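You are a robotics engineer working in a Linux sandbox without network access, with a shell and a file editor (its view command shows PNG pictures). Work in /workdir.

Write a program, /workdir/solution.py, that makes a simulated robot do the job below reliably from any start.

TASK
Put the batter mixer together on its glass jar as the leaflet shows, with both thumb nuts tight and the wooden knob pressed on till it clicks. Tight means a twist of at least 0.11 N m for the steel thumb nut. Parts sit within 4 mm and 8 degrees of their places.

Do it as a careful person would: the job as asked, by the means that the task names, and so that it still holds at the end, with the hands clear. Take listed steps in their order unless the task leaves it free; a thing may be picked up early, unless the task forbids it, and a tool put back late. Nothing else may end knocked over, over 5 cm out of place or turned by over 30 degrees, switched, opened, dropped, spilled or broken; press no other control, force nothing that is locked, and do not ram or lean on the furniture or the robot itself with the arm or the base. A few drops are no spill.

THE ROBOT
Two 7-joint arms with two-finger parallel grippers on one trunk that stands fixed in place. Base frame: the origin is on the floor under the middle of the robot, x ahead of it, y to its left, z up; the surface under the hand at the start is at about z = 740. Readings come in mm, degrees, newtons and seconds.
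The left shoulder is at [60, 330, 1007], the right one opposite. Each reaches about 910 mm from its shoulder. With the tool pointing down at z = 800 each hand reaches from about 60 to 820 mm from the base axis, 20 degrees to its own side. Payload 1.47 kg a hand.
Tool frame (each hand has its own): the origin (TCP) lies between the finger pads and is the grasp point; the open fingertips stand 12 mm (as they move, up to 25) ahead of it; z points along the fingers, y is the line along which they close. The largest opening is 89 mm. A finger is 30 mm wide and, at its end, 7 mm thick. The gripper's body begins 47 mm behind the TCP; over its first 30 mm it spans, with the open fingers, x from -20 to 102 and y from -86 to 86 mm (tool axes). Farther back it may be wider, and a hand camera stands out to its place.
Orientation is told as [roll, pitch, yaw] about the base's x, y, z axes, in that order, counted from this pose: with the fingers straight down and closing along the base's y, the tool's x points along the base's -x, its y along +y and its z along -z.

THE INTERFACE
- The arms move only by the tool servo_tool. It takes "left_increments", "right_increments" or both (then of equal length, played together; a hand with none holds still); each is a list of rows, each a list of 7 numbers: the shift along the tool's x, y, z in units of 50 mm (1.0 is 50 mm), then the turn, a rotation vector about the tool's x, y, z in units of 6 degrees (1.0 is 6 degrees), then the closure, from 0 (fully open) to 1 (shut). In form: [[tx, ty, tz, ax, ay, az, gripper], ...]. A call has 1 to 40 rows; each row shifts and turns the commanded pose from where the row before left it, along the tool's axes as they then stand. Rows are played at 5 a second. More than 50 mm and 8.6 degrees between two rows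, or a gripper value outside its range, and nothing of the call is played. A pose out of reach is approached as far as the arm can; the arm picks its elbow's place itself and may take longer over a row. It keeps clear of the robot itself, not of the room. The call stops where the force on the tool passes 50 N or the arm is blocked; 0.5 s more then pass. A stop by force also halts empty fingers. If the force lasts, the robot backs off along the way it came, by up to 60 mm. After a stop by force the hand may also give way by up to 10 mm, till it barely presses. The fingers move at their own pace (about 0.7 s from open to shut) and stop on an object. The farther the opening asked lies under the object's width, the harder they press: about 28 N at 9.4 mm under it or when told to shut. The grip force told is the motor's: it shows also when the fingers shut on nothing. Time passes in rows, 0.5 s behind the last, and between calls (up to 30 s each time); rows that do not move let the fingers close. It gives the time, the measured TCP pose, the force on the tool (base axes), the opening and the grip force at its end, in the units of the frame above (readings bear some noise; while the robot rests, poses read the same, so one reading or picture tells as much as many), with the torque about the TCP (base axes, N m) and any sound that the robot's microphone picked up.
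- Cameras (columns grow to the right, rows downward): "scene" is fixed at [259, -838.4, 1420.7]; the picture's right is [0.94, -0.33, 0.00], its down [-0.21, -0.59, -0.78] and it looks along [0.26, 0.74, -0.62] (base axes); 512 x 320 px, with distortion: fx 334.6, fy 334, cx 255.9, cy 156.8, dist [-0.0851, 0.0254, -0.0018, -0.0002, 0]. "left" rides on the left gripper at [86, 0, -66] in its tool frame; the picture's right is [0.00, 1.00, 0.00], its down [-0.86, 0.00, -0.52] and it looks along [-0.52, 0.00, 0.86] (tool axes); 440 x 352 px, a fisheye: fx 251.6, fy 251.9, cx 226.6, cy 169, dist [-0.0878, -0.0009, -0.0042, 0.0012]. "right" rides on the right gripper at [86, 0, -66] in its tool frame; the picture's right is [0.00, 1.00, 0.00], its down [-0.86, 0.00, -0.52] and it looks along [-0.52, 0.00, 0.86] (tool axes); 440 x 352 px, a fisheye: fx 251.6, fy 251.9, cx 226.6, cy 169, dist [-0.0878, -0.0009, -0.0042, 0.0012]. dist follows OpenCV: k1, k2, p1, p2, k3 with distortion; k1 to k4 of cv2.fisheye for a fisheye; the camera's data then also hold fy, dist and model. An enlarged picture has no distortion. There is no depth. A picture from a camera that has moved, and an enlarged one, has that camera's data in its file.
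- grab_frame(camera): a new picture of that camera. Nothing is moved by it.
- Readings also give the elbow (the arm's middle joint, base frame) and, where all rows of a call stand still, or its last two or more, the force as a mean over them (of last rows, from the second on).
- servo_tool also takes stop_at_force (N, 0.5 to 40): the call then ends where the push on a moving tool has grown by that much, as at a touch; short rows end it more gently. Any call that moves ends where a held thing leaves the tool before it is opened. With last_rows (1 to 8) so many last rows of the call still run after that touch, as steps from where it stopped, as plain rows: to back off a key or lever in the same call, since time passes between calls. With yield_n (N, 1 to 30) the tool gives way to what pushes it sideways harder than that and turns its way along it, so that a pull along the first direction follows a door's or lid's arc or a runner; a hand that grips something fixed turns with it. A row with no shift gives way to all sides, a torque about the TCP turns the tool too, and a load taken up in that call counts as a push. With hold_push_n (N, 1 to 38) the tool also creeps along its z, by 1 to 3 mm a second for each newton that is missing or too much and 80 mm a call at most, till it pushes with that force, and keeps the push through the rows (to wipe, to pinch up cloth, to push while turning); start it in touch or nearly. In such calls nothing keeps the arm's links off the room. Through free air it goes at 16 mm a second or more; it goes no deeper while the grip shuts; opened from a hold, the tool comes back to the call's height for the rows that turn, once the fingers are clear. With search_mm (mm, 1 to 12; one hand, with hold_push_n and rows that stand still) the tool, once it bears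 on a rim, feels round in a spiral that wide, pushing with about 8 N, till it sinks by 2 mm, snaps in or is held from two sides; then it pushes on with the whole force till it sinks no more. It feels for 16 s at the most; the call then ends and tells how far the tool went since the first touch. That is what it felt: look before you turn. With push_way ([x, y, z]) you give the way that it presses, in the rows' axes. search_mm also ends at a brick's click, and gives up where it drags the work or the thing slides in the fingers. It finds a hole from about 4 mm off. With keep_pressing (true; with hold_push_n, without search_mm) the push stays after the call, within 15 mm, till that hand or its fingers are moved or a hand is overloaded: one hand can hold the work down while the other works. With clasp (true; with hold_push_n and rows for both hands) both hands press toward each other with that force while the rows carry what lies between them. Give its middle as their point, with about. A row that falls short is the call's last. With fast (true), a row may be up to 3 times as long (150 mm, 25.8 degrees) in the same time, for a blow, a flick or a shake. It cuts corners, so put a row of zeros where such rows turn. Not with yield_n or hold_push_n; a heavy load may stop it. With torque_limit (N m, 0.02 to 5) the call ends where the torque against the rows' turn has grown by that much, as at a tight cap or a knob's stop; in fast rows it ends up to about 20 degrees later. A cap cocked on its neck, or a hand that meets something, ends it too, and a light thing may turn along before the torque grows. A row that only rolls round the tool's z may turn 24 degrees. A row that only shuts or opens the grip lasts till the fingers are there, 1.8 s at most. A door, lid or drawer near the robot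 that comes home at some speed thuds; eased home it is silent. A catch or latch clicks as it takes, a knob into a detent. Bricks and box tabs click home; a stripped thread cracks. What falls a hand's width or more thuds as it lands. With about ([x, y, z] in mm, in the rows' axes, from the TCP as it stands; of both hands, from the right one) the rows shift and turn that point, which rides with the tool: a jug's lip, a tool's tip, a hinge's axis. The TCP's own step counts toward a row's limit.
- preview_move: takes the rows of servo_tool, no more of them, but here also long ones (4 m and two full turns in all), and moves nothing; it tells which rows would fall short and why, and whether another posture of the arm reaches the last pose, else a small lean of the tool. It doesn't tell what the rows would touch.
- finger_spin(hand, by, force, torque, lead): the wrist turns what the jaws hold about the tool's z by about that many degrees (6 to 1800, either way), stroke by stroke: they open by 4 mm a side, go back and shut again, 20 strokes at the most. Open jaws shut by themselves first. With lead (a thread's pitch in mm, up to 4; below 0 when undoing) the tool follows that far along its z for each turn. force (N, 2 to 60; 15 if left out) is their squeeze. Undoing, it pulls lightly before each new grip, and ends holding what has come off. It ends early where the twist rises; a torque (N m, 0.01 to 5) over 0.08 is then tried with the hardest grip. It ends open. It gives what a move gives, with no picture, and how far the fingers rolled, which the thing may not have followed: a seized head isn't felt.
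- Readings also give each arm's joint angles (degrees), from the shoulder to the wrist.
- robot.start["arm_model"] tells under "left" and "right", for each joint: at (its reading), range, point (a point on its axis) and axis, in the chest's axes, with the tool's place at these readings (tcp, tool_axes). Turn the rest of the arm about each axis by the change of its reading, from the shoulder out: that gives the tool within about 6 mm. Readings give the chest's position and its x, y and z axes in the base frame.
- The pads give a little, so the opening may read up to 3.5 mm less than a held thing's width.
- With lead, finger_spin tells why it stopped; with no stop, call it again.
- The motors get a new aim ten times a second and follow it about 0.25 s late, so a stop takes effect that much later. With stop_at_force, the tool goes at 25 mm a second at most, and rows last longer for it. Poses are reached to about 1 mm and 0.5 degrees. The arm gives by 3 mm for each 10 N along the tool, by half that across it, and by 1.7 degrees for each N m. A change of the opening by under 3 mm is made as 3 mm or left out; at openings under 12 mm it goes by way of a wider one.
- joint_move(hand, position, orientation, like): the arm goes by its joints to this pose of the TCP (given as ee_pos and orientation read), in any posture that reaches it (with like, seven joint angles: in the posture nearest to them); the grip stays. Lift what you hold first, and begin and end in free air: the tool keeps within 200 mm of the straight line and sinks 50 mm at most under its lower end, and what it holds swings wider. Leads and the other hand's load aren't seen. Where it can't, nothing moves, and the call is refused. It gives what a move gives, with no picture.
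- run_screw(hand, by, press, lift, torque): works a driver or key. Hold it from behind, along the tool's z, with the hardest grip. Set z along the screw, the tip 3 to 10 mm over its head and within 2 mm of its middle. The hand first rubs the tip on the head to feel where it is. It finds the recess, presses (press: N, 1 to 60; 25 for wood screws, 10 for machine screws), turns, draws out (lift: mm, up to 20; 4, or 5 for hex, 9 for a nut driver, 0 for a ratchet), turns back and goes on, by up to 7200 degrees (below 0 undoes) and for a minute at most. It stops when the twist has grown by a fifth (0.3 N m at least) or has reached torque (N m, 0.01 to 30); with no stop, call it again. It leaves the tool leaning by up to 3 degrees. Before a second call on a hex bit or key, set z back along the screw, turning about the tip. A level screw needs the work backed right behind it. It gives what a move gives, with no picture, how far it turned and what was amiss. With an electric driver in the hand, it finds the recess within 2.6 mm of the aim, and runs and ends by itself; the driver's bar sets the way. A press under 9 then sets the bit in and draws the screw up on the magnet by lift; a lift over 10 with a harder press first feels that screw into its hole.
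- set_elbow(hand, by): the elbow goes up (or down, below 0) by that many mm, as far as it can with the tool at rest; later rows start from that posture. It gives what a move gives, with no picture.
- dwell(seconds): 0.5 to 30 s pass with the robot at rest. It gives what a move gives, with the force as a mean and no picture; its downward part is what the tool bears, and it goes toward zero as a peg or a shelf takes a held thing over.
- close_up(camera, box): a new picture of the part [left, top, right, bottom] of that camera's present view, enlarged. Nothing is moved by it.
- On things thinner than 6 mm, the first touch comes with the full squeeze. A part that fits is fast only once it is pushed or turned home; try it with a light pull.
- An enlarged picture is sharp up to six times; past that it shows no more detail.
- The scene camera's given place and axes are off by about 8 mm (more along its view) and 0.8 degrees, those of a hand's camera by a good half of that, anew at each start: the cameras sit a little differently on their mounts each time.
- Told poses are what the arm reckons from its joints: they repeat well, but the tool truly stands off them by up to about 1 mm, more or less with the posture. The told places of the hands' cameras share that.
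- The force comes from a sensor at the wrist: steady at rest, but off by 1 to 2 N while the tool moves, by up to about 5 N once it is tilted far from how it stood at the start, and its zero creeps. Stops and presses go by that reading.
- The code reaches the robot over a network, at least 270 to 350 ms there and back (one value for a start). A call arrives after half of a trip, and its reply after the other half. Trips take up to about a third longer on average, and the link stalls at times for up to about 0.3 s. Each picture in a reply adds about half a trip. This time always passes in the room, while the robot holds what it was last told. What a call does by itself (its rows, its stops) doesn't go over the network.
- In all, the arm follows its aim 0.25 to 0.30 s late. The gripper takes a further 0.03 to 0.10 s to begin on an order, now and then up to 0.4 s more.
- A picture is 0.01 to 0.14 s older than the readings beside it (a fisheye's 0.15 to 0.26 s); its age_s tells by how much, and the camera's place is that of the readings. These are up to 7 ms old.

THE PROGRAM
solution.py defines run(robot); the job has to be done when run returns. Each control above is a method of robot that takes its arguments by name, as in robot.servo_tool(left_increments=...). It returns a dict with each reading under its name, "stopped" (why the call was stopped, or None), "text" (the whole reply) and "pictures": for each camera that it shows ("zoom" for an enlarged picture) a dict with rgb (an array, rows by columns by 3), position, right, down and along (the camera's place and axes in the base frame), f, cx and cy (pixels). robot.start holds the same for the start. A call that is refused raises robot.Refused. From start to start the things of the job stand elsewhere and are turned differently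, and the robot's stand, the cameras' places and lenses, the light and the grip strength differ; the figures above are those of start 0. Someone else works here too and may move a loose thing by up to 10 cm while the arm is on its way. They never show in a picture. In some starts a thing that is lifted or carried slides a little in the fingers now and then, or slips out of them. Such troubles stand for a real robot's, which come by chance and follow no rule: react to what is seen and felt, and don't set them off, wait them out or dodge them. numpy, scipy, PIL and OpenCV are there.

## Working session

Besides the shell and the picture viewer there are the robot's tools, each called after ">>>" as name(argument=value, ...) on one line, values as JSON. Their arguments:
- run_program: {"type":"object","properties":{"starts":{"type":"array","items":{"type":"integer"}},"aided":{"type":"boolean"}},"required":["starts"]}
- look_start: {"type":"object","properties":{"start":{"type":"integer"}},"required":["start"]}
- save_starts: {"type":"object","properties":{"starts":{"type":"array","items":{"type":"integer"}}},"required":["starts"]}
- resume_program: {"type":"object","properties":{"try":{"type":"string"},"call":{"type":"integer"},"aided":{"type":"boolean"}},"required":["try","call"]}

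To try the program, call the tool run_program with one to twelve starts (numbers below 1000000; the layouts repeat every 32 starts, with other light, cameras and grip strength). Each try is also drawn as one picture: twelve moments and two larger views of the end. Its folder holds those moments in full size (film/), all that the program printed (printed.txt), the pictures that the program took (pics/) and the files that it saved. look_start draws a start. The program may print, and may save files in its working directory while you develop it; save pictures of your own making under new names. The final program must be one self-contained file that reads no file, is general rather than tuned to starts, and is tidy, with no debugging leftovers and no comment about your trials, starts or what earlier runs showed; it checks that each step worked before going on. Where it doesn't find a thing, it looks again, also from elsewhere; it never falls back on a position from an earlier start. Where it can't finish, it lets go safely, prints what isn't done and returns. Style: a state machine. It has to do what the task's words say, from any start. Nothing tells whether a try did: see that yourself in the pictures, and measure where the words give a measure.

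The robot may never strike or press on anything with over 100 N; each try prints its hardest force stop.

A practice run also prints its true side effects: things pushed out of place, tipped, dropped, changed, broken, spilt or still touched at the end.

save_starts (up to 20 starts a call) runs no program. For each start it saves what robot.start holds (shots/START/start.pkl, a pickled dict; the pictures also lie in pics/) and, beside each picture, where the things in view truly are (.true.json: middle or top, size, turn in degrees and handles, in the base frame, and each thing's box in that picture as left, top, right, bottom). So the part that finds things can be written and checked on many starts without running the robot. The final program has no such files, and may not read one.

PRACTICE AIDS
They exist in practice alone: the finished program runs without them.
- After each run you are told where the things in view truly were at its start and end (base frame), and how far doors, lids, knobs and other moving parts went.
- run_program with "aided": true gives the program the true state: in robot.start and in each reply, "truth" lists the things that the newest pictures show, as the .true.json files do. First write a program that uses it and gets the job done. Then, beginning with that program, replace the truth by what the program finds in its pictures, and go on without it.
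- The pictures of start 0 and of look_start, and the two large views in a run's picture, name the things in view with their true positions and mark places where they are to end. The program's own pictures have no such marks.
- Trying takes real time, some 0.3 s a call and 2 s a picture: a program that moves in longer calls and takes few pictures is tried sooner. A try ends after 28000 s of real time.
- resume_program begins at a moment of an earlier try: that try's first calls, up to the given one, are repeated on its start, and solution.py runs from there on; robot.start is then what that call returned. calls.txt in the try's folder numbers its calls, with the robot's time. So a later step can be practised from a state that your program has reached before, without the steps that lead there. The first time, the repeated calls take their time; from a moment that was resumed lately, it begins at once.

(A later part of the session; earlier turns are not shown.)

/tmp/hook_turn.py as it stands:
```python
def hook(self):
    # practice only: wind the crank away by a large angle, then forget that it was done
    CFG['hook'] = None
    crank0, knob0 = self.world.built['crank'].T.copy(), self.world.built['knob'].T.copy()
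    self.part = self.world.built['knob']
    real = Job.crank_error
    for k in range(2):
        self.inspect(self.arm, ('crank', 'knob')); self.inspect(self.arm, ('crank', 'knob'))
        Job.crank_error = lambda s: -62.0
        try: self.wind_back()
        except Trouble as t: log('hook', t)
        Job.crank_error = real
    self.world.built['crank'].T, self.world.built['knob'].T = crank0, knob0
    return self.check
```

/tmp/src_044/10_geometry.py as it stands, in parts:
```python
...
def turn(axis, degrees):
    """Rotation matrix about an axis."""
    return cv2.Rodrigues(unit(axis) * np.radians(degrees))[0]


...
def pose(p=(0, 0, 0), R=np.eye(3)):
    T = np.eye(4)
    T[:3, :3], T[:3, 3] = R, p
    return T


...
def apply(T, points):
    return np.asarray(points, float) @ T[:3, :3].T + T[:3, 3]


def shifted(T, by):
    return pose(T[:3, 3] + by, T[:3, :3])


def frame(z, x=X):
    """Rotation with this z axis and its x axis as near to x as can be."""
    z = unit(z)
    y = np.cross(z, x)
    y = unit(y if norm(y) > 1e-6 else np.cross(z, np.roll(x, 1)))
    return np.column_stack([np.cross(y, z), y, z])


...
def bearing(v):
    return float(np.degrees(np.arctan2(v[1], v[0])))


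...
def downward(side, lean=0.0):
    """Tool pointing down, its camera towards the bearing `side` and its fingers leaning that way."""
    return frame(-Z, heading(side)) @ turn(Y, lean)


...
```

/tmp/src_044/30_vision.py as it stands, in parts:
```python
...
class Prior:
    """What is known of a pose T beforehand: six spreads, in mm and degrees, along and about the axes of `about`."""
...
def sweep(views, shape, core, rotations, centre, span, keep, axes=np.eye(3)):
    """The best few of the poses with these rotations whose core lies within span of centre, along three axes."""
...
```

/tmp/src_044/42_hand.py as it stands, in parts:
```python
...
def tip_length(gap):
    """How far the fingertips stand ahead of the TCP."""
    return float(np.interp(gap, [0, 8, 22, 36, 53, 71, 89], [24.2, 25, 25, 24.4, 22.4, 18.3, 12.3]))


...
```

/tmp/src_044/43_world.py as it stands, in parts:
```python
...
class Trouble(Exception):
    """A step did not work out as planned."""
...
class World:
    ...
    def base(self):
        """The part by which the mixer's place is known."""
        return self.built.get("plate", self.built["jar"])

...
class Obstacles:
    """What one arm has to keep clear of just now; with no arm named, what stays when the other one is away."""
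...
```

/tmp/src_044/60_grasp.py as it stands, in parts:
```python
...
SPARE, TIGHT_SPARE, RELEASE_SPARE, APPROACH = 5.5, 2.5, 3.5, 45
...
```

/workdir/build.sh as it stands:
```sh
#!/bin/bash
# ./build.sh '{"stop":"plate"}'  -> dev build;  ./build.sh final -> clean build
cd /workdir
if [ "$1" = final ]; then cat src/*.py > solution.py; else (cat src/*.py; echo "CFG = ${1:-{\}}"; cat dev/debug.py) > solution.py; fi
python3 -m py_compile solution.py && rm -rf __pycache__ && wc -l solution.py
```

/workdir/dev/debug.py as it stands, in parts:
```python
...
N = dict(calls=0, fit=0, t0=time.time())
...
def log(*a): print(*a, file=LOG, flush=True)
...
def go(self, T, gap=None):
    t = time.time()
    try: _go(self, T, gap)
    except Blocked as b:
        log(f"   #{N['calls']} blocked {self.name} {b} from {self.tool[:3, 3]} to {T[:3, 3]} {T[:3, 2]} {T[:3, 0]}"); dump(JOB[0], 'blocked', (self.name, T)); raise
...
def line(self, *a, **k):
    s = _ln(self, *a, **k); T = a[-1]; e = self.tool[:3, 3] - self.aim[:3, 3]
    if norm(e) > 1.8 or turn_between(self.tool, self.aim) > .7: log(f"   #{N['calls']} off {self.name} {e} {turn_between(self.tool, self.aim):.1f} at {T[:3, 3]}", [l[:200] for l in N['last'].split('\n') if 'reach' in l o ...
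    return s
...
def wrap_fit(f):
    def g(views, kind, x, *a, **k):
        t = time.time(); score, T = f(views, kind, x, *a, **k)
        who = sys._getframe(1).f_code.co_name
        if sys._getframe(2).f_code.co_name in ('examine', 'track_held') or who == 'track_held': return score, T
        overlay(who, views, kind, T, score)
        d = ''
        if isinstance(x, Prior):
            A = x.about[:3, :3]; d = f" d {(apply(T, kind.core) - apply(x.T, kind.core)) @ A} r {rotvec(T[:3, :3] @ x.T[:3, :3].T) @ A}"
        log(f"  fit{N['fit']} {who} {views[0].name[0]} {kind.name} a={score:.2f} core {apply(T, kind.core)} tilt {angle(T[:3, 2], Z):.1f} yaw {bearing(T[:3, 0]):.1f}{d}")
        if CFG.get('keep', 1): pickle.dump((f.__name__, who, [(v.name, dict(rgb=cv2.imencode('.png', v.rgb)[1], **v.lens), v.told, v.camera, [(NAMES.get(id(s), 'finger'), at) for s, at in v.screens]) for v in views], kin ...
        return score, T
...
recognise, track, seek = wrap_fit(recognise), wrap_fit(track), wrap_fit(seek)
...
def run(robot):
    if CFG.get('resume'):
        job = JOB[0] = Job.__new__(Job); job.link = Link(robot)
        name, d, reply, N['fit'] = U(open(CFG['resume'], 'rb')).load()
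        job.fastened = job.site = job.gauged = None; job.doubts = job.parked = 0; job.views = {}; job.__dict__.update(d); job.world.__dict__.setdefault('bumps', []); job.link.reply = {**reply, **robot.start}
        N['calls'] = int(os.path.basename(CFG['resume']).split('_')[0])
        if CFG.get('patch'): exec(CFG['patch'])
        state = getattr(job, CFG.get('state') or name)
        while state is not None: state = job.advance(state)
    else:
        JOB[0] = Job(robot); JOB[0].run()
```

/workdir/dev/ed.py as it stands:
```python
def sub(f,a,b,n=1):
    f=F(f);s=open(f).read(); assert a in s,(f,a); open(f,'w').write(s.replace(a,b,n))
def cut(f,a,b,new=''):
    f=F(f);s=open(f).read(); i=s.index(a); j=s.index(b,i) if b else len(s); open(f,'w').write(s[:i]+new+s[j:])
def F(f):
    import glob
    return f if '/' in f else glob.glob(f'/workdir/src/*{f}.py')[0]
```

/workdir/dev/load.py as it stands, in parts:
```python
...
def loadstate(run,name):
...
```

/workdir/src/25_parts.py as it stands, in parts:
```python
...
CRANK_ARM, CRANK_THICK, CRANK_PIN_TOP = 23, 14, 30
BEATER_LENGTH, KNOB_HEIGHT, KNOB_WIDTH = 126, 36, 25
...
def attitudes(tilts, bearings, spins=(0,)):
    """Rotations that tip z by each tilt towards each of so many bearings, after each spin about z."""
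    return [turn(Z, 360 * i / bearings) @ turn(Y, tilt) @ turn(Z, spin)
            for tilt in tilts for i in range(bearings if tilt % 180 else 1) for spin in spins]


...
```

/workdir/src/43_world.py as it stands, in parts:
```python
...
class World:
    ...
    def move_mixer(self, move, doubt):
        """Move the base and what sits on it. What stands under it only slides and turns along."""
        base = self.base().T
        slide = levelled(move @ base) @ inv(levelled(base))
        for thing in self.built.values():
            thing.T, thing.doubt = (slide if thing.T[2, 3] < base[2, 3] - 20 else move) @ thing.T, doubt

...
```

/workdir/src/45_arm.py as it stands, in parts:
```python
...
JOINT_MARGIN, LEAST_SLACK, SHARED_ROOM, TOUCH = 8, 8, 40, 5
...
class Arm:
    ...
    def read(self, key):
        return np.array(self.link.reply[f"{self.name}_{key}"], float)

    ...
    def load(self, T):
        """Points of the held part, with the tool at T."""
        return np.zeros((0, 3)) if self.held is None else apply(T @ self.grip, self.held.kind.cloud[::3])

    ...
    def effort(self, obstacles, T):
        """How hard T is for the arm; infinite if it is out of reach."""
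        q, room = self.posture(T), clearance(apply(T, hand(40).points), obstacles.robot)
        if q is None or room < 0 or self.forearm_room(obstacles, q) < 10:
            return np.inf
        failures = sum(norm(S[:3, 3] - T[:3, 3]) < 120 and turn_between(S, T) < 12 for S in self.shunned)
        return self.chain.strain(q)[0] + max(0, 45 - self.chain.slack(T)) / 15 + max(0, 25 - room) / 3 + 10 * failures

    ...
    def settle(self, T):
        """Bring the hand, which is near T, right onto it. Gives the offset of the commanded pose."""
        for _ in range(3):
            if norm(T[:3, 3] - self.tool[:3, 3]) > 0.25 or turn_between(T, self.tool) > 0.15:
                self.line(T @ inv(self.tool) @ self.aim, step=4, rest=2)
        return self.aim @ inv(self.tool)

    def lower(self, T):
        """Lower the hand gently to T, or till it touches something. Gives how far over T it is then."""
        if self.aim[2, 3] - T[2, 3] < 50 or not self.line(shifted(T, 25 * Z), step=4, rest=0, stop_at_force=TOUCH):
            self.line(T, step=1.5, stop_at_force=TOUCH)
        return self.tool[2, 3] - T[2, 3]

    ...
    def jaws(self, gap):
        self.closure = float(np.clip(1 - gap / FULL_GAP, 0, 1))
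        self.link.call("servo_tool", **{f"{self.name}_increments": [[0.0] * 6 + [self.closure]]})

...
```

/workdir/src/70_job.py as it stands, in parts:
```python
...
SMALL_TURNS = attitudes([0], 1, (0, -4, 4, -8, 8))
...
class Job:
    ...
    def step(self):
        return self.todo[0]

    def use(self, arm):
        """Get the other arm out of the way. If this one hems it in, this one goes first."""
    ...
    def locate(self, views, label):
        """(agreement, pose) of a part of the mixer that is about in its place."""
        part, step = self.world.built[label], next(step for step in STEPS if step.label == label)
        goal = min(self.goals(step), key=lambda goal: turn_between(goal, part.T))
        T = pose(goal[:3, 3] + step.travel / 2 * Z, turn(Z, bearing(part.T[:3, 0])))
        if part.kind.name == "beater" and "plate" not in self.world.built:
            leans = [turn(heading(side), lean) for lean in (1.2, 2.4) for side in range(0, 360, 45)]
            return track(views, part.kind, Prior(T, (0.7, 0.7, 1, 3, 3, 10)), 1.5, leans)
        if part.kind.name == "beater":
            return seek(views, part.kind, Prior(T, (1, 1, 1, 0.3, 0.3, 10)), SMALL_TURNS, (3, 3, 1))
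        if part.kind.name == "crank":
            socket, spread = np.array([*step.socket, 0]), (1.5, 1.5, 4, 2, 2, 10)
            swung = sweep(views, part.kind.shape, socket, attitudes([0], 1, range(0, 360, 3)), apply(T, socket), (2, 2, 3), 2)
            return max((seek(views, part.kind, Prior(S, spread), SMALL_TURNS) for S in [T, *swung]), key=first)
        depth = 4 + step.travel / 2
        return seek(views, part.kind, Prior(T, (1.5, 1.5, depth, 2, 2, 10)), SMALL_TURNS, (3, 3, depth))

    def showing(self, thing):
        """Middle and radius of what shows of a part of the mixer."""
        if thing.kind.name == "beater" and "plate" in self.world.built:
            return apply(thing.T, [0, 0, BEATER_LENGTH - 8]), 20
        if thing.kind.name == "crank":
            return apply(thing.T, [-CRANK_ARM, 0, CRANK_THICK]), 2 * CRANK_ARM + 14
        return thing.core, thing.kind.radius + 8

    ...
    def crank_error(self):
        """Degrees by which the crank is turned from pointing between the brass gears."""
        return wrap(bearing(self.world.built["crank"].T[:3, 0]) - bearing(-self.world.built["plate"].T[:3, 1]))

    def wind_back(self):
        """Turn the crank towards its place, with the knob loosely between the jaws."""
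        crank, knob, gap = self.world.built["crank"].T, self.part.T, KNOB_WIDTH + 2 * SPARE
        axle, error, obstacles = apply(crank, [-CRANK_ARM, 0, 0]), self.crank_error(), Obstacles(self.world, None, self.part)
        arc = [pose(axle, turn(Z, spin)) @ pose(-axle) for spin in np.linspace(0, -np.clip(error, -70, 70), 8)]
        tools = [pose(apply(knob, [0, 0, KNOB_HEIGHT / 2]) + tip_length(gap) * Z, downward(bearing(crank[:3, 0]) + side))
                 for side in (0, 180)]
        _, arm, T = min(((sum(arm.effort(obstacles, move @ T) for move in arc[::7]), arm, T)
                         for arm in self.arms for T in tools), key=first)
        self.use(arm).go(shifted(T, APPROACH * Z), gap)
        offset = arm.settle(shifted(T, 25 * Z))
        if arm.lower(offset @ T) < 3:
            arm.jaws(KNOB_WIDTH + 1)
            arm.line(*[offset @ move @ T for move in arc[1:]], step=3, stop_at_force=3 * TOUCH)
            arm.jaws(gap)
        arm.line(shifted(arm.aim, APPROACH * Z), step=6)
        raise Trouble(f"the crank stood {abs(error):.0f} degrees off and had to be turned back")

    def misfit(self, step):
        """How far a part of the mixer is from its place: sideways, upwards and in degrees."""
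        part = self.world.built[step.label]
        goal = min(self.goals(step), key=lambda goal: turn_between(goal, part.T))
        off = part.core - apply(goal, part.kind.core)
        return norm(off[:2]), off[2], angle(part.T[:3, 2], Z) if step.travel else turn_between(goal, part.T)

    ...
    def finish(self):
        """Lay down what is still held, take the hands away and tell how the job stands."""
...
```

```bash
cd /workdir; cut -c1-220 runs/046_start77/log.txt | grep -v ' off ' | head -120
```

```text
== #885 t=2426 real=0 knob: check
  fit166 locate_base r bridged plate a=0.36 core [567.61  18.22 868.55] tilt 0.4 yaw -91.4 d [ 1.19  0.41 -0.23] r [0.26 0.11 0.16]
  fit167 locate_base r bridged plate a=0.63 core [567.35  19.04 868.04] tilt 0.2 yaw -91.4
  fit168 locate_base r bridged plate a=0.63 core [567.35  19.05 868.03] tilt 0.2 yaw -91.4 d [-0.   -0.01 -0.  ] r [-0.   -0.    0.01]
  fit169 <genexpr> r crank a=0.48 core [553.54  15.8  914.76] tilt 1.1 yaw -171.5 d [-0.58  3.42 -0.27] r [-0.44  1.02  8.98]
  fit170 <genexpr> r crank a=0.69 core [553.66  15.3  914.15] tilt 2.6 yaw -170.4 d [-0.36  0.17 -0.88] r [-0.44  2.52  0.62]
  fit171 <genexpr> r crank a=0.69 core [553.66  15.31 914.15] tilt 2.6 yaw -170.4 d [-0.47  0.65 -0.88] r [-0.51  2.51  3.62]
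  fit172 locate r knob a=0.69 core [529.84  10.77 938.41] tilt 2.6 yaw 59.3 d [-0.47  0.03 -5.13] r [-1.46 -2.11  0.68]
  fit173 locate_base r bridged plate a=0.28 core [565.07  18.37 865.  ] tilt 1.0 yaw -91.5 d [ 0.73 -2.18 -2.85] r [-1.02 -0.12 -0.1 ]
  fit174 locate_base r bridged plate a=0.70 core [567.24  19.1  867.9 ] tilt 0.1 yaw -91.4
  fit175 locate_base r bridged plate a=0.70 core [567.23  19.1  867.9 ] tilt 0.1 yaw -91.4 d [-0.01 -0.01 -0.  ] r [ 0.    0.01 -0.01]
  fit176 <genexpr> r crank a=0.69 core [553.53  15.61 914.03] tilt 2.5 yaw -170.4 d [-0.3   3.97 -0.87] r [-1.14  2.19 -0.21]
  fit177 <genexpr> r crank a=0.69 core [553.54  15.56 914.03] tilt 2.5 yaw -170.4 d [0.23 1.65 1.93] r [-1.13  2.21 -2.39]
  fit178 <genexpr> r crank a=0.68 core [553.53  15.54 914.05] tilt 2.5 yaw -170.4 d [0.48 1.12 1.95] r [-1.05  2.22 -5.39]
  fit179 locate r knob a=0.59 core [529.79  10.99 938.52] tilt 2.6 yaw 60.0 d [-0.39  0.19 -4.88] r [-1.35 -2.19  0.18]
   #907 servo_tool right {'stop_at_force': 5} pos [530.7   9.8 961.2] F [0.7 0.  1. ] M [0.01 0.11 0.01] gap 36.4 stop=None []
   #909 servo_tool right {'stop_at_force': 15} pos [562.7 -25.6 961.7] F [ 0.4 -0.2  1.2] M [0.04 0.08 0.01] gap 26.3 stop=None []
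  fit180 locate_base r bridged plate a=0.19 core [568.97  16.68 867.54] tilt 0.5 yaw -92.1 d [ 2.28  1.66 -0.11] r [ 0.26 -0.28 -0.61]
  fit181 locate_base r bridged plate a=0.65 core [567.01  19.13 868.28] tilt 0.2 yaw -91.6
  fit182 locate_base r bridged plate a=0.65 core [567.01  19.13 868.28] tilt 0.2 yaw -91.6 d [ 0. -0.  0.] r [-0.  0.  0.]
  fit183 <genexpr> r crank a=0.10 core [553.57  21.44 913.07] tilt 2.1 yaw -176.4 d [-2.08 -1.54 -2.21] r [ 0.86 -1.9  -6.28]
  fit184 <genexpr> r crank a=0.50 core [568.03  -3.02 914.79] tilt 3.3 yaw -110.9 d [3.32 0.33 2.31] r [-2.48  2.24 -2.8 ]
  fit185 <genexpr> r crank a=0.37 core [569.1   -0.37 912.69] tilt 2.8 yaw -111.0 d [ 2.49 -0.15 -2.59] r [-2.71  0.48 -5.98]
  fit186 locate r knob a=0.00 core [560.44 -25.58 943.78] tilt 0.0 yaw 60.8 d [-0. -0.  0.] r [0. 0. 0.]
  fit187 locate_base r bridged plate a=0.16 core [569.58  21.74 864.93] tilt 0.4 yaw -91.6 d [-2.47  2.12 -2.63] r [ 0.14 -0.22  0.02]
  fit188 locate_base r bridged plate a=0.68 core [567.19  19.32 868.42] tilt 0.2 yaw -91.6
  fit189 locate_base r bridged plate a=0.68 core [567.19  19.32 868.41] tilt 0.2 yaw -91.6 d [ 0. -0. -0.] r [-0.  0.  0.]
  fit190 <genexpr> r crank a=0.14 core [552.21  17.61 915.65] tilt 2.2 yaw -109.9 d [1.54 2.15 0.24] r [-2.02  0.9  -0.5 ]
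  fit191 <genexpr> r crank a=0.13 core [557.63  62.48 912.51] tilt 1.5 yaw 90.0 d [-0.59 -0.02 -0.11] r [1.38 0.5  0.02]
  fit192 <genexpr> r crank a=0.12 core [555.87  62.27 911.63] tilt 1.0 yaw 93.8 d [-0.81 -1.75 -0.98] r [ 0.27 -0.99 -5.24]
  fit193 locate r knob a=0.11 core [547.47  -4.2  939.63] tilt 1.7 yaw 62.4 d [ 1.48 -2.05 -4.28] r [ 1.44  0.94 -0.31]
   #935 servo_tool left {'stop_at_force': 5} pos [547.7  -4.6 978.1] F [-0.7  0.   0.6] M [-0.03 -0.06  0.03] gap 36.0 stop=stopped in row 10 (left hand): the force on the tool changed by as much as was asked; the comman
== #936 t=2534 real=131 knob: check
  fit194 locate_base r bridged plate a=0.08 core [570.22  22.12 863.46] tilt 0.2 yaw -91.2 d [-2.45  2.12 -3.4 ] r [-0.11 -0.    0.33]
  fit195 locate_base r bridged plate a=0.58 core [567.35  19.42 867.89] tilt 0.1 yaw -91.6
  fit196 locate_base r bridged plate a=0.58 core [567.34  19.43 867.88] tilt 0.1 yaw -91.6 d [-0. -0. -0.] r [-0.  0.  0.]
  fit197 <genexpr> r crank a=0.13 core [550.27  20.38 918.18] tilt 0.4 yaw -179.4 d [-1.32 -0.71  3.29] r [-0.39  0.06  1.11]
  fit198 <genexpr> r crank a=0.49 core [568.41  -2.63 913.99] tilt 2.6 yaw -110.5 d [-0.37  0.96 -3.7 ] r [-1.13  2.35 -5.44]
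  fit199 <genexpr> r crank a=0.49 core [568.37  -2.59 913.99] tilt 2.6 yaw -110.5 d [ 0.69  3.77 -3.69] r [-1.29  2.28  0.57]
  fit200 locate r knob a=0.58 core [560.8  -25.49 938.16] tilt 2.9 yaw 61.4 d [-0.2  -0.44 -5.22] r [ 2.31 -1.69 -0.7 ]
== #945 t=2551 real=151 knob: wind_back
   #951 servo_tool right {'stop_at_force': 5} pos [560.8 -26.6 960.8] F [0.3 0.6 0.9] M [-0.07  0.04  0.02] gap 35.6 stop=None []
   #953 servo_tool right {'stop_at_force': 15} pos [529.2  17.4 961. ] F [0.4 0.4 0.8] M [-0.07  0.07  0.01] gap 25.6 stop=None []
== #955 t=2587 real=198 knob: choose
== #955 t=2587 real=198 knob: check
  fit201 locate_base r bridged plate a=0.26 core [564.47  15.89 865.5 ] tilt 0.4 yaw -91.1 d [ 2.59 -1.42 -0.48] r [-0.03 -0.22 -0.98]
  fit202 locate_base r bridged plate a=0.64 core [567.35  19.08 868.03] tilt 0.0 yaw -91.6
  fit203 locate_base r bridged plate a=0.64 core [567.34  19.08 868.04] tilt 0.0 yaw -91.6 d [-0.   -0.01  0.  ] r [ 0.01 -0.01 -0.02]
  fit204 <genexpr> r crank a=0.09 core [548.36  19.94 911.36] tilt 1.4 yaw -97.1 d [-1.08  1.4  -3.68] r [-0.6   1.26  8.34]
  fit205 <genexpr> r crank a=0.12 core [559.85  60.89 914.36] tilt 2.8 yaw 59.5 d [-1.46  1.14  0.02] r [-2.02 -1.99 -6.54]
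  fit206 <genexpr> r crank a=0.12 core [559.79  62.57 917.14] tilt 0.6 yaw 67.5 d [-0.28 -0.24 -0.  ] r [-0.56 -0.23 -1.52]
  fit207 locate r knob a=0.00 core [568.38  83.82 943.54] tilt 0.0 yaw 68.3 d [0. 0. 0.] r [0. 0. 0.]
!!  ['check'] the knob does not sit right
== #966 t=2598 real=214 knob: choose
== #966 t=2598 real=214 knob: check
   #968 joint_move right {'hand': 'right'} pos [ 430.8   19.4 1036.5] F [0.2 0.9 0.5] M [-0.08  0.08 -0.08] gap 88.9 stop=None []
  fit208 locate_base r bridged plate a=0.00 core [567.34  19.09 865.11] tilt 0.0 yaw -91.6 d [0. 0. 0.] r [-0. -0. -0.]
  fit209 locate_base r bridged plate a=0.62 core [567.39  19.35 868.56] tilt 0.7 yaw -91.2
  fit210 locate_base r bridged plate a=0.63 core [567.42  19.36 868.54] tilt 0.6 yaw -91.3 d [-0.01  0.03 -0.02] r [-0.14 -0.06 -0.14]
  fit211 <genexpr> r crank a=0.11 core [546.93  21.13 913.27] tilt 1.0 yaw 75.3 d [ 2.55 -1.46 -2.26] r [ 0.92 -0.28 -2.26]
  fit212 <genexpr> r crank a=0.11 core [557.26 -16.97 918.54] tilt 1.4 yaw -43.4 d [-0.04  1.27  0.2 ] r [-1.4  -0.04 -4.45]
  fit213 <genexpr> r crank a=0.16 core [563.24   5.15 916.43] tilt 0.5 yaw 17.0 d [ 0.63  1.18 -1.91] r [0.48 0.11 1.97]
  fit214 locate r knob a=0.00 core [585.33  11.7  944.04] tilt 0.0 yaw 78.1 d [-0. -0.  0.] r [0. 0. 0.]
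!!  ['check'] the knob does not sit right
== #977 t=2617 real=235 knob: choose
== #977 t=2617 real=235 knob: check
  fit215 locate_base r bridged plate a=0.00 core [567.46  19.36 864.11] tilt 0.6 yaw -91.3 d [0. 0. 0.] r [-0.  0. -0.]
  fit216 locate_base r bridged plate a=0.00 core [554.25   6.15 861.28] tilt 0.0 yaw 0.0
  fit217 locate_base r bridged plate a=0.00 core [554.25   6.15 861.28] tilt 0.0 yaw 0.0 d [0. 0. 0.] r [0. 0. 0.]
!!  ['check', 'inspect'] the plate is not where it was
== #985 t=2630 real=248 knob: survey
  stock rails 569,-179; stand 657,275; jar 567,19; beater 551,46; beater 550,-7; plate 567,19; brass gear 566,26; brass gear 566,12; red gear 568,19; bridge 568,19; thumb nut 568,32; thumb nut 567,6; crank 563,5; knob 58
== #1018 t=2690 real=295 knob: choose
== #1018 t=2690 real=295 knob: check
  fit218 locate_base r bridged plate a=0.00 core [567.    19.   864.11] tilt 0.6 yaw -91.3 d [0. 0. 0.] r [-0.  0. -0.]
  fit219 locate_base r bridged plate a=0.00 core [553.79   5.79 861.28] tilt 0.0 yaw 0.0
  fit220 locate_base r bridged plate a=0.00 core [553.79   5.79 861.28] tilt 0.0 yaw 0.0 d [0. 0. 0.] r [0. 0. 0.]
!!  ['check', 'inspect', 'refute'] the plate is not where it seemed to be
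== #1026 t=2701 real=309 knob: survey
  stock rails 569,-179; stand 656,275; jar 568,19; beater 552,46; beater 551,-7; plate 568,19; brass gear 567,26; brass gear 567,12; red gear 569,19; bridge 569,19; thumb nut 569,32; thumb nut 568,6; crank 564,5; knob 58
== #1058 t=2760 real=355 knob: choose
== #1058 t=2760 real=355 knob: check
  fit221 locate_base r bridged plate a=0.00 core [568.    19.   864.11] tilt 0.6 yaw -91.3 d [0. 0. 0.] r [-0.  0. -0.]
  fit222 locate_base r bridged plate a=0.00 core [554.79   5.79 861.28] tilt 0.0 yaw 0.0
  fit223 locate_base r bridged plate a=0.00 core [554.79   5.79 861.28] tilt 0.0 yaw 0.0 d [0. 0. 0.] r [0. 0. 0.]
!!  ['check', 'inspect', 'refute'] the plate is not where it seemed to be
== #1066 t=2771 real=367 knob: survey
  stock rails 569,-179; jar 535,-3; beater 519,24; beater 518,-29; plate 535,-3; brass gear 534,4; brass gear 534,-10; red gear 536,-3; bridge 536,-3; thumb nut 536,10; thumb nut 535,-16; crank 531,-17; knob 553,-11 boar
== #1098 t=2830 real=414 knob: choose
== #1098 t=2830 real=414 knob: check
  fit224 locate_base r bridged plate a=0.00 core [535.    -3.   864.11] tilt 0.6 yaw -91.3 d [0. 0. 0.] r [-0.  0. -0.]
  fit225 locate_base r bridged plate a=0.00 core [521.79 -16.21 861.28] tilt 0.0 yaw 0.0
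  fit226 locate_base r bridged plate a=0.00 core [521.79 -16.21 861.28] tilt 0.0 yaw 0.0 d [0. 0. 0.] r [0. 0. 0.]
!!  ['check', 'inspect', 'refute'] the plate is not where it seemed to be
== #1106 t=2842 real=428 knob: survey
   #1133 joint_move right {'hand': 'right'} pos [ 573.9 -249.5 1054.2] F [0.1 0.9 0.5] M [-0.11  0.06 -0.06] gap 88.9 stop=None []
  stock rails 569,-179; stand 657,275; jar 600,28; beater 584,55; beater 583,2; plate 600,28; brass gear 599,35; brass gear 599,21; red gear 601,28; bridge 601,28; thumb nut 601,41; thumb nut 600,15; crank 596,14; knob 6
== #1139 t=2900 real=474 knob: choose
== #1139 t=2900 real=474 knob: check
  fit227 locate_base r bridged plate a=0.00 core [600.    28.   864.11] tilt 0.6 yaw -91.3 d [0. 0. 0.] r [-0.  0. -0.]
  fit228 locate_base r bridged plate a=0.00 core [586.79  14.79 861.28] tilt 0.0 yaw 0.0
  fit229 locate_base r bridged plate a=0.00 core [586.79  14.79 861.28] tilt 0.0 yaw 0.0 d [0. 0. 0.] r [0. 0. 0.]
!!  ['check', 'inspect', 'refute'] the plate is not where it seemed to be
== #1147 t=2911 real=488 knob: survey
   #1174 joint_move right {'hand': 'right'} pos [ 573.4 -158.8 1054.6] F [0.  1.1 1.1] M [-0.14  0.08 -0.09] gap 88.9 stop=None []
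  stock rails 569,-179; stand 655,275; jar 549,50; beater 533,77; beater 532,24; plate 549,50; brass gear 548,57; brass gear 548,43; red gear 550,50; bridge 550,50; thumb nut 550,63; thumb nut 549,37; crank 545,36; knob 
== #1181 t=2972 real=537 knob: choose
== #1181 t=2972 real=537 knob: check
  fit230 locate_base r bridged plate a=0.00 core [549.    50.   864.11] tilt 0.6 yaw -91.3 d [0. 0. 0.] r [-0.  0. -0.]
  fit231 locate_base r bridged plate a=0.00 core [535.79  36.79 861.28] tilt 0.0 yaw 0.0
  fit232 locate_base r bridged plate a=0.00 core [535.79  36.79 861.28] tilt 0.0 yaw 0.0 d [0. 0. 0.] r [0. 0. 0.]
!!  ['check', 'inspect', 'refute'] the plate is not where it seemed to be
== #1189 t=2983 real=551 knob: survey
  stock rails 569,-179; jar 579,-16; beater 563,11; beater 562,-42; plate 579,-16; brass gear 578,-9; brass gear 578,-23; red gear 580,-16; bridge 580,-16; thumb nut 580,-3; thumb nut 579,-29; crank 575,-30; knob 597,-24
== #1221 t=3042 real=600 knob: choose
== #1221 t=3042 real=600 knob: check
   #1222 joint_move right {'hand': 'right'} pos [ 501.5   29.6 1037. ] F [0.  0.7 1. ] M [ 0.01  0.09 -0.05] gap 88.9 stop=None []
  fit233 locate_base r bridged plate a=0.00 core [579.   -16.   864.11] tilt 0.6 yaw -91.3 d [0. 0. 0.] r [-0.  0. -0.]
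  fit234 locate_base r bridged plate a=0.00 core [565.79 -29.21 861.28] tilt 0.0 yaw 0.0
  fit235 locate_base r bridged plate a=0.00 core [565.79 -29.21 861.28] tilt 0.0 yaw 0.0 d [0. 0. 0.] r [0. 0. 0.]
```

```bash
cd /workdir; export OMP_NUM_THREADS=1; cat > /tmp/s.py <<'EOF'
exec(open('/workdir/dev/load.py').read())
for r in sorted(glob.glob('/workdir/runs/044*')):
    f=[x for x in glob.glob(r+'/state/*finish.pkl')][0]
    j=loadstate(os.path.basename(r),os.path.basename(f)[:-4])
    print(os.path.basename(r),'plate scale-1',np.linalg.svd(j.world.built['plate'].T[:3,:3])[1]-1,'%.1e'%np.abs(np.linalg.svd(j.world.built['plate'].T[:3,:3])[1]-1).max(), 'aim %.1e'%max(np.abs(np.linalg.svd(a.aim[:3,:3])[1]-1).max() for a in j.arms), open(r+'/log.txt').read().count('locate_base'))
EOF
python3 /tmp/s.py
```

```text
044_start69 plate scale-1 [-0.   -0.   -0.01] 6.9e-03 aim 4.4e-16 31
044_start75 plate scale-1 [-0.   -0.   -0.01] 6.9e-03 aim 4.4e-16 31
044_start76 plate scale-1 [-0.   -0.   -0.01] 6.9e-03 aim 3.3e-16 31
044_start77 plate scale-1 [-0.01 -0.01 -0.02] 2.1e-02 aim 6.7e-16 36
044_start78 plate scale-1 [-0.02 -0.02 -0.04] 4.1e-02 aim 2.2e-16 35
044_start80 plate scale-1 [-0.   -0.   -0.01] 6.9e-03 aim 2.2e-16 31
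044_start84 plate scale-1 [-0.03 -0.03 -0.06] 6.1e-02 aim 4.4e-16 33
044_start93 plate scale-1 [-0.   -0.   -0.01] 6.9e-03 aim 4.4e-16 31
```

```bash
cd /workdir; cat > /tmp/e2.py <<'EOF'
exec(open('/workdir/dev/ed.py').read())
sub('world','''        base = self.base().T
        slide =''','''        base, move = self.base().T, pose(move[:3, 3], frame(move[:3, 2], move[:3, 0]))
        slide =''')
sub('job','''        T = pose(goal[:3, 3] + step.travel / 2 * Z, turn(Z, bearing(part.T[:3, 0])))
''','''        socket, depth = np.array([*step.socket, 0]), 4 + step.travel / 2
        T = pose(apply(goal, socket) + step.travel / 2 * Z, turn(Z, bearing(part.T[:3, 0]))) @ pose(-socket)
''')
cut('job','''        if part.kind.name == "crank":
            socket, spread''','''    def showing(''','''        starts, spread = [T], (1.5, 1.5, depth, 2, 2, 10)
        if part.kind.name == "crank":
            starts += sweep(views, part.kind.shape, socket, attitudes([0], 1, range(0, 360, 3)), apply(T, socket), (2, 2, 3), 2)
        return max((seek(views, part.kind, Prior(S, spread), SMALL_TURNS, (3, 3, depth)) for S in starts), key=first)

''')
cut('job','    def wind_back(','    def misfit(','''    def wind_back(self):
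        """Turn the crank towards its place, with the knob loosely between the jaws."""
        crank, knob, gap, error = self.world.built["crank"], self.part, KNOB_WIDTH + 2 * SPARE, self.crank_error()
        axle, obstacles = apply(crank.T, [-CRANK_ARM, 0, 0]), Obstacles(self.world, None, knob)
        arc = [pose(axle, turn(Z, spin)) @ pose(-axle) for spin in np.linspace(0, -np.clip(error, -70, 70), 8)]
        tools = [pose(knob.core + tip_length(gap) * Z, downward(bearing(crank.T[:3, 0]) + side)) for side in (0, 180)]
        _, arm, T = min(((arm.effort(obstacles, T) + arm.effort(obstacles, arc[-1] @ T), arm, T)
                         for arm in self.arms for T in tools), key=first)
        self.use(arm).go(shifted(T, APPROACH * Z), gap)
        offset = arm.settle(shifted(T, 25 * Z))
        if arm.lower(offset @ T) < 3:
            arm.jaws(KNOB_WIDTH + 1)
            arm.line(*[offset @ move @ T for move in arc[1:]], step=3, stop_at_force=3 * TOUCH)
            arm.jaws(gap)
            crank.T, knob.T = arc[-1] @ crank.T, arc[-1] @ knob.T
        arm.line(shifted(arm.aim, APPROACH * Z), step=6)
        raise Trouble(f"the crank stood {abs(error):.0f} degrees off and had to be turned back")

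''')
EOF
python3 /tmp/e2.py
python3 - <<'EOF'
s=open('/workdir/dev/debug.py').read()
a="        N['calls'] = int(os.path.basename"
s=s.replace(a,"        for t in job.world.built.values(): t.T = pose(t.T[:3, 3], frame(t.T[:3, 2], t.T[:3, 0]))\n"+a,1)
s=s.replace("who = sys._getframe(1).f_code.co_name\n","who = sys._getframe(1).f_code.co_name\n        if who == '<genexpr>' and sys._getframe(2).f_code.co_name == 'locate': who = 'locate'\n",1)
open('/workdir/dev/debug.py','w').write(s)
EOF
./build.sh '{"troubles":16,"resume":"/workdir/runs/044_start77/state/885_finish.pkl","state":"check","patch":"job.todo=[STEPS[-1]]; job.fastened=True","hook":["knob:check","/tmp/hook_turn.py"]}'
```

```text
2560 solution.py
```

>>> resume_program(try="044_start77", call=885)

```text
start 77: the program ran to its end; ended at 2648 s after 112 calls; force stops 0; side effects: none; picture: runs/047_start77/film.png
truly, at the start (base frame, mm): wire beater middle [398.0, 85.0, 767.0], turned -27.0 degrees; wire beater middle [633.0, 216.0, 771.0], turned -69.0 degrees; cream gear plate middle [678.0, 372.0, 775.0], turned -93.0 degrees; small brass gear middle [520.0, -108.0, 758.0], turned 36.0 degrees; small brass gear middle [697.0, 141.0, 758.0], turned -95.0 degrees; large red gear middle [673.0, -290.0, 779.0], turned -54.0 degrees; green bridge middle [570.0, -180.0, 764.0], turned -90.0 degrees; green crank middle [402.0, -3.0, 767.0], turned -47.0 degrees; steel thumb nut middle [542.0, -292.0, 759.0], turned 47.0 degrees; steel thumb nut middle [367.0, -272.0, 752.0], turned 97.0 degrees; wooden crank knob middle [675.0, -34.0, 764.0], turned -101.0 degrees; glass mixer jar middle [565.0, 20.0, 807.0], turned -90.0 degrees; oak parts board middle [545.0, 20.0, 754.0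], turned -90.0 degrees
truly, at the end (base frame, mm): wire beater middle [552.0, 45.0, 823.0], turned 1.0 degrees; wire beater middle [551.0, -7.0, 823.0], turned 91.0 degrees; cream gear plate middle [568.0, 19.0, 879.0], turned -91.0 degrees; small brass gear middle [552.0, 46.0, 874.0], turned -90.0 degrees; small brass gear middle [551.0, -6.0, 874.0], turned -89.0 degrees; large red gear middle [577.0, 19.0, 895.0], turned -91.0 degrees; green bridge middle [577.0, 19.0, 885.0], turned -91.0 degrees; green crank middle [553.0, 19.0, 920.0], turned 179.0 degrees; steel thumb nut middle [578.0, 69.0, 896.0], turned -10.0 degrees; steel thumb nut middle [576.0, -31.0, 896.0], turned -68.0 degrees; wooden crank knob middle [530.0, 20.0, 936.0], turned 71.0 degrees
knob: the knob does not sit right
knob: the crank stood 131 degrees off and had to be turned back
knob: the crank stood 63 degrees off and had to be turned back
knob: in place
The mixer is put together.
```

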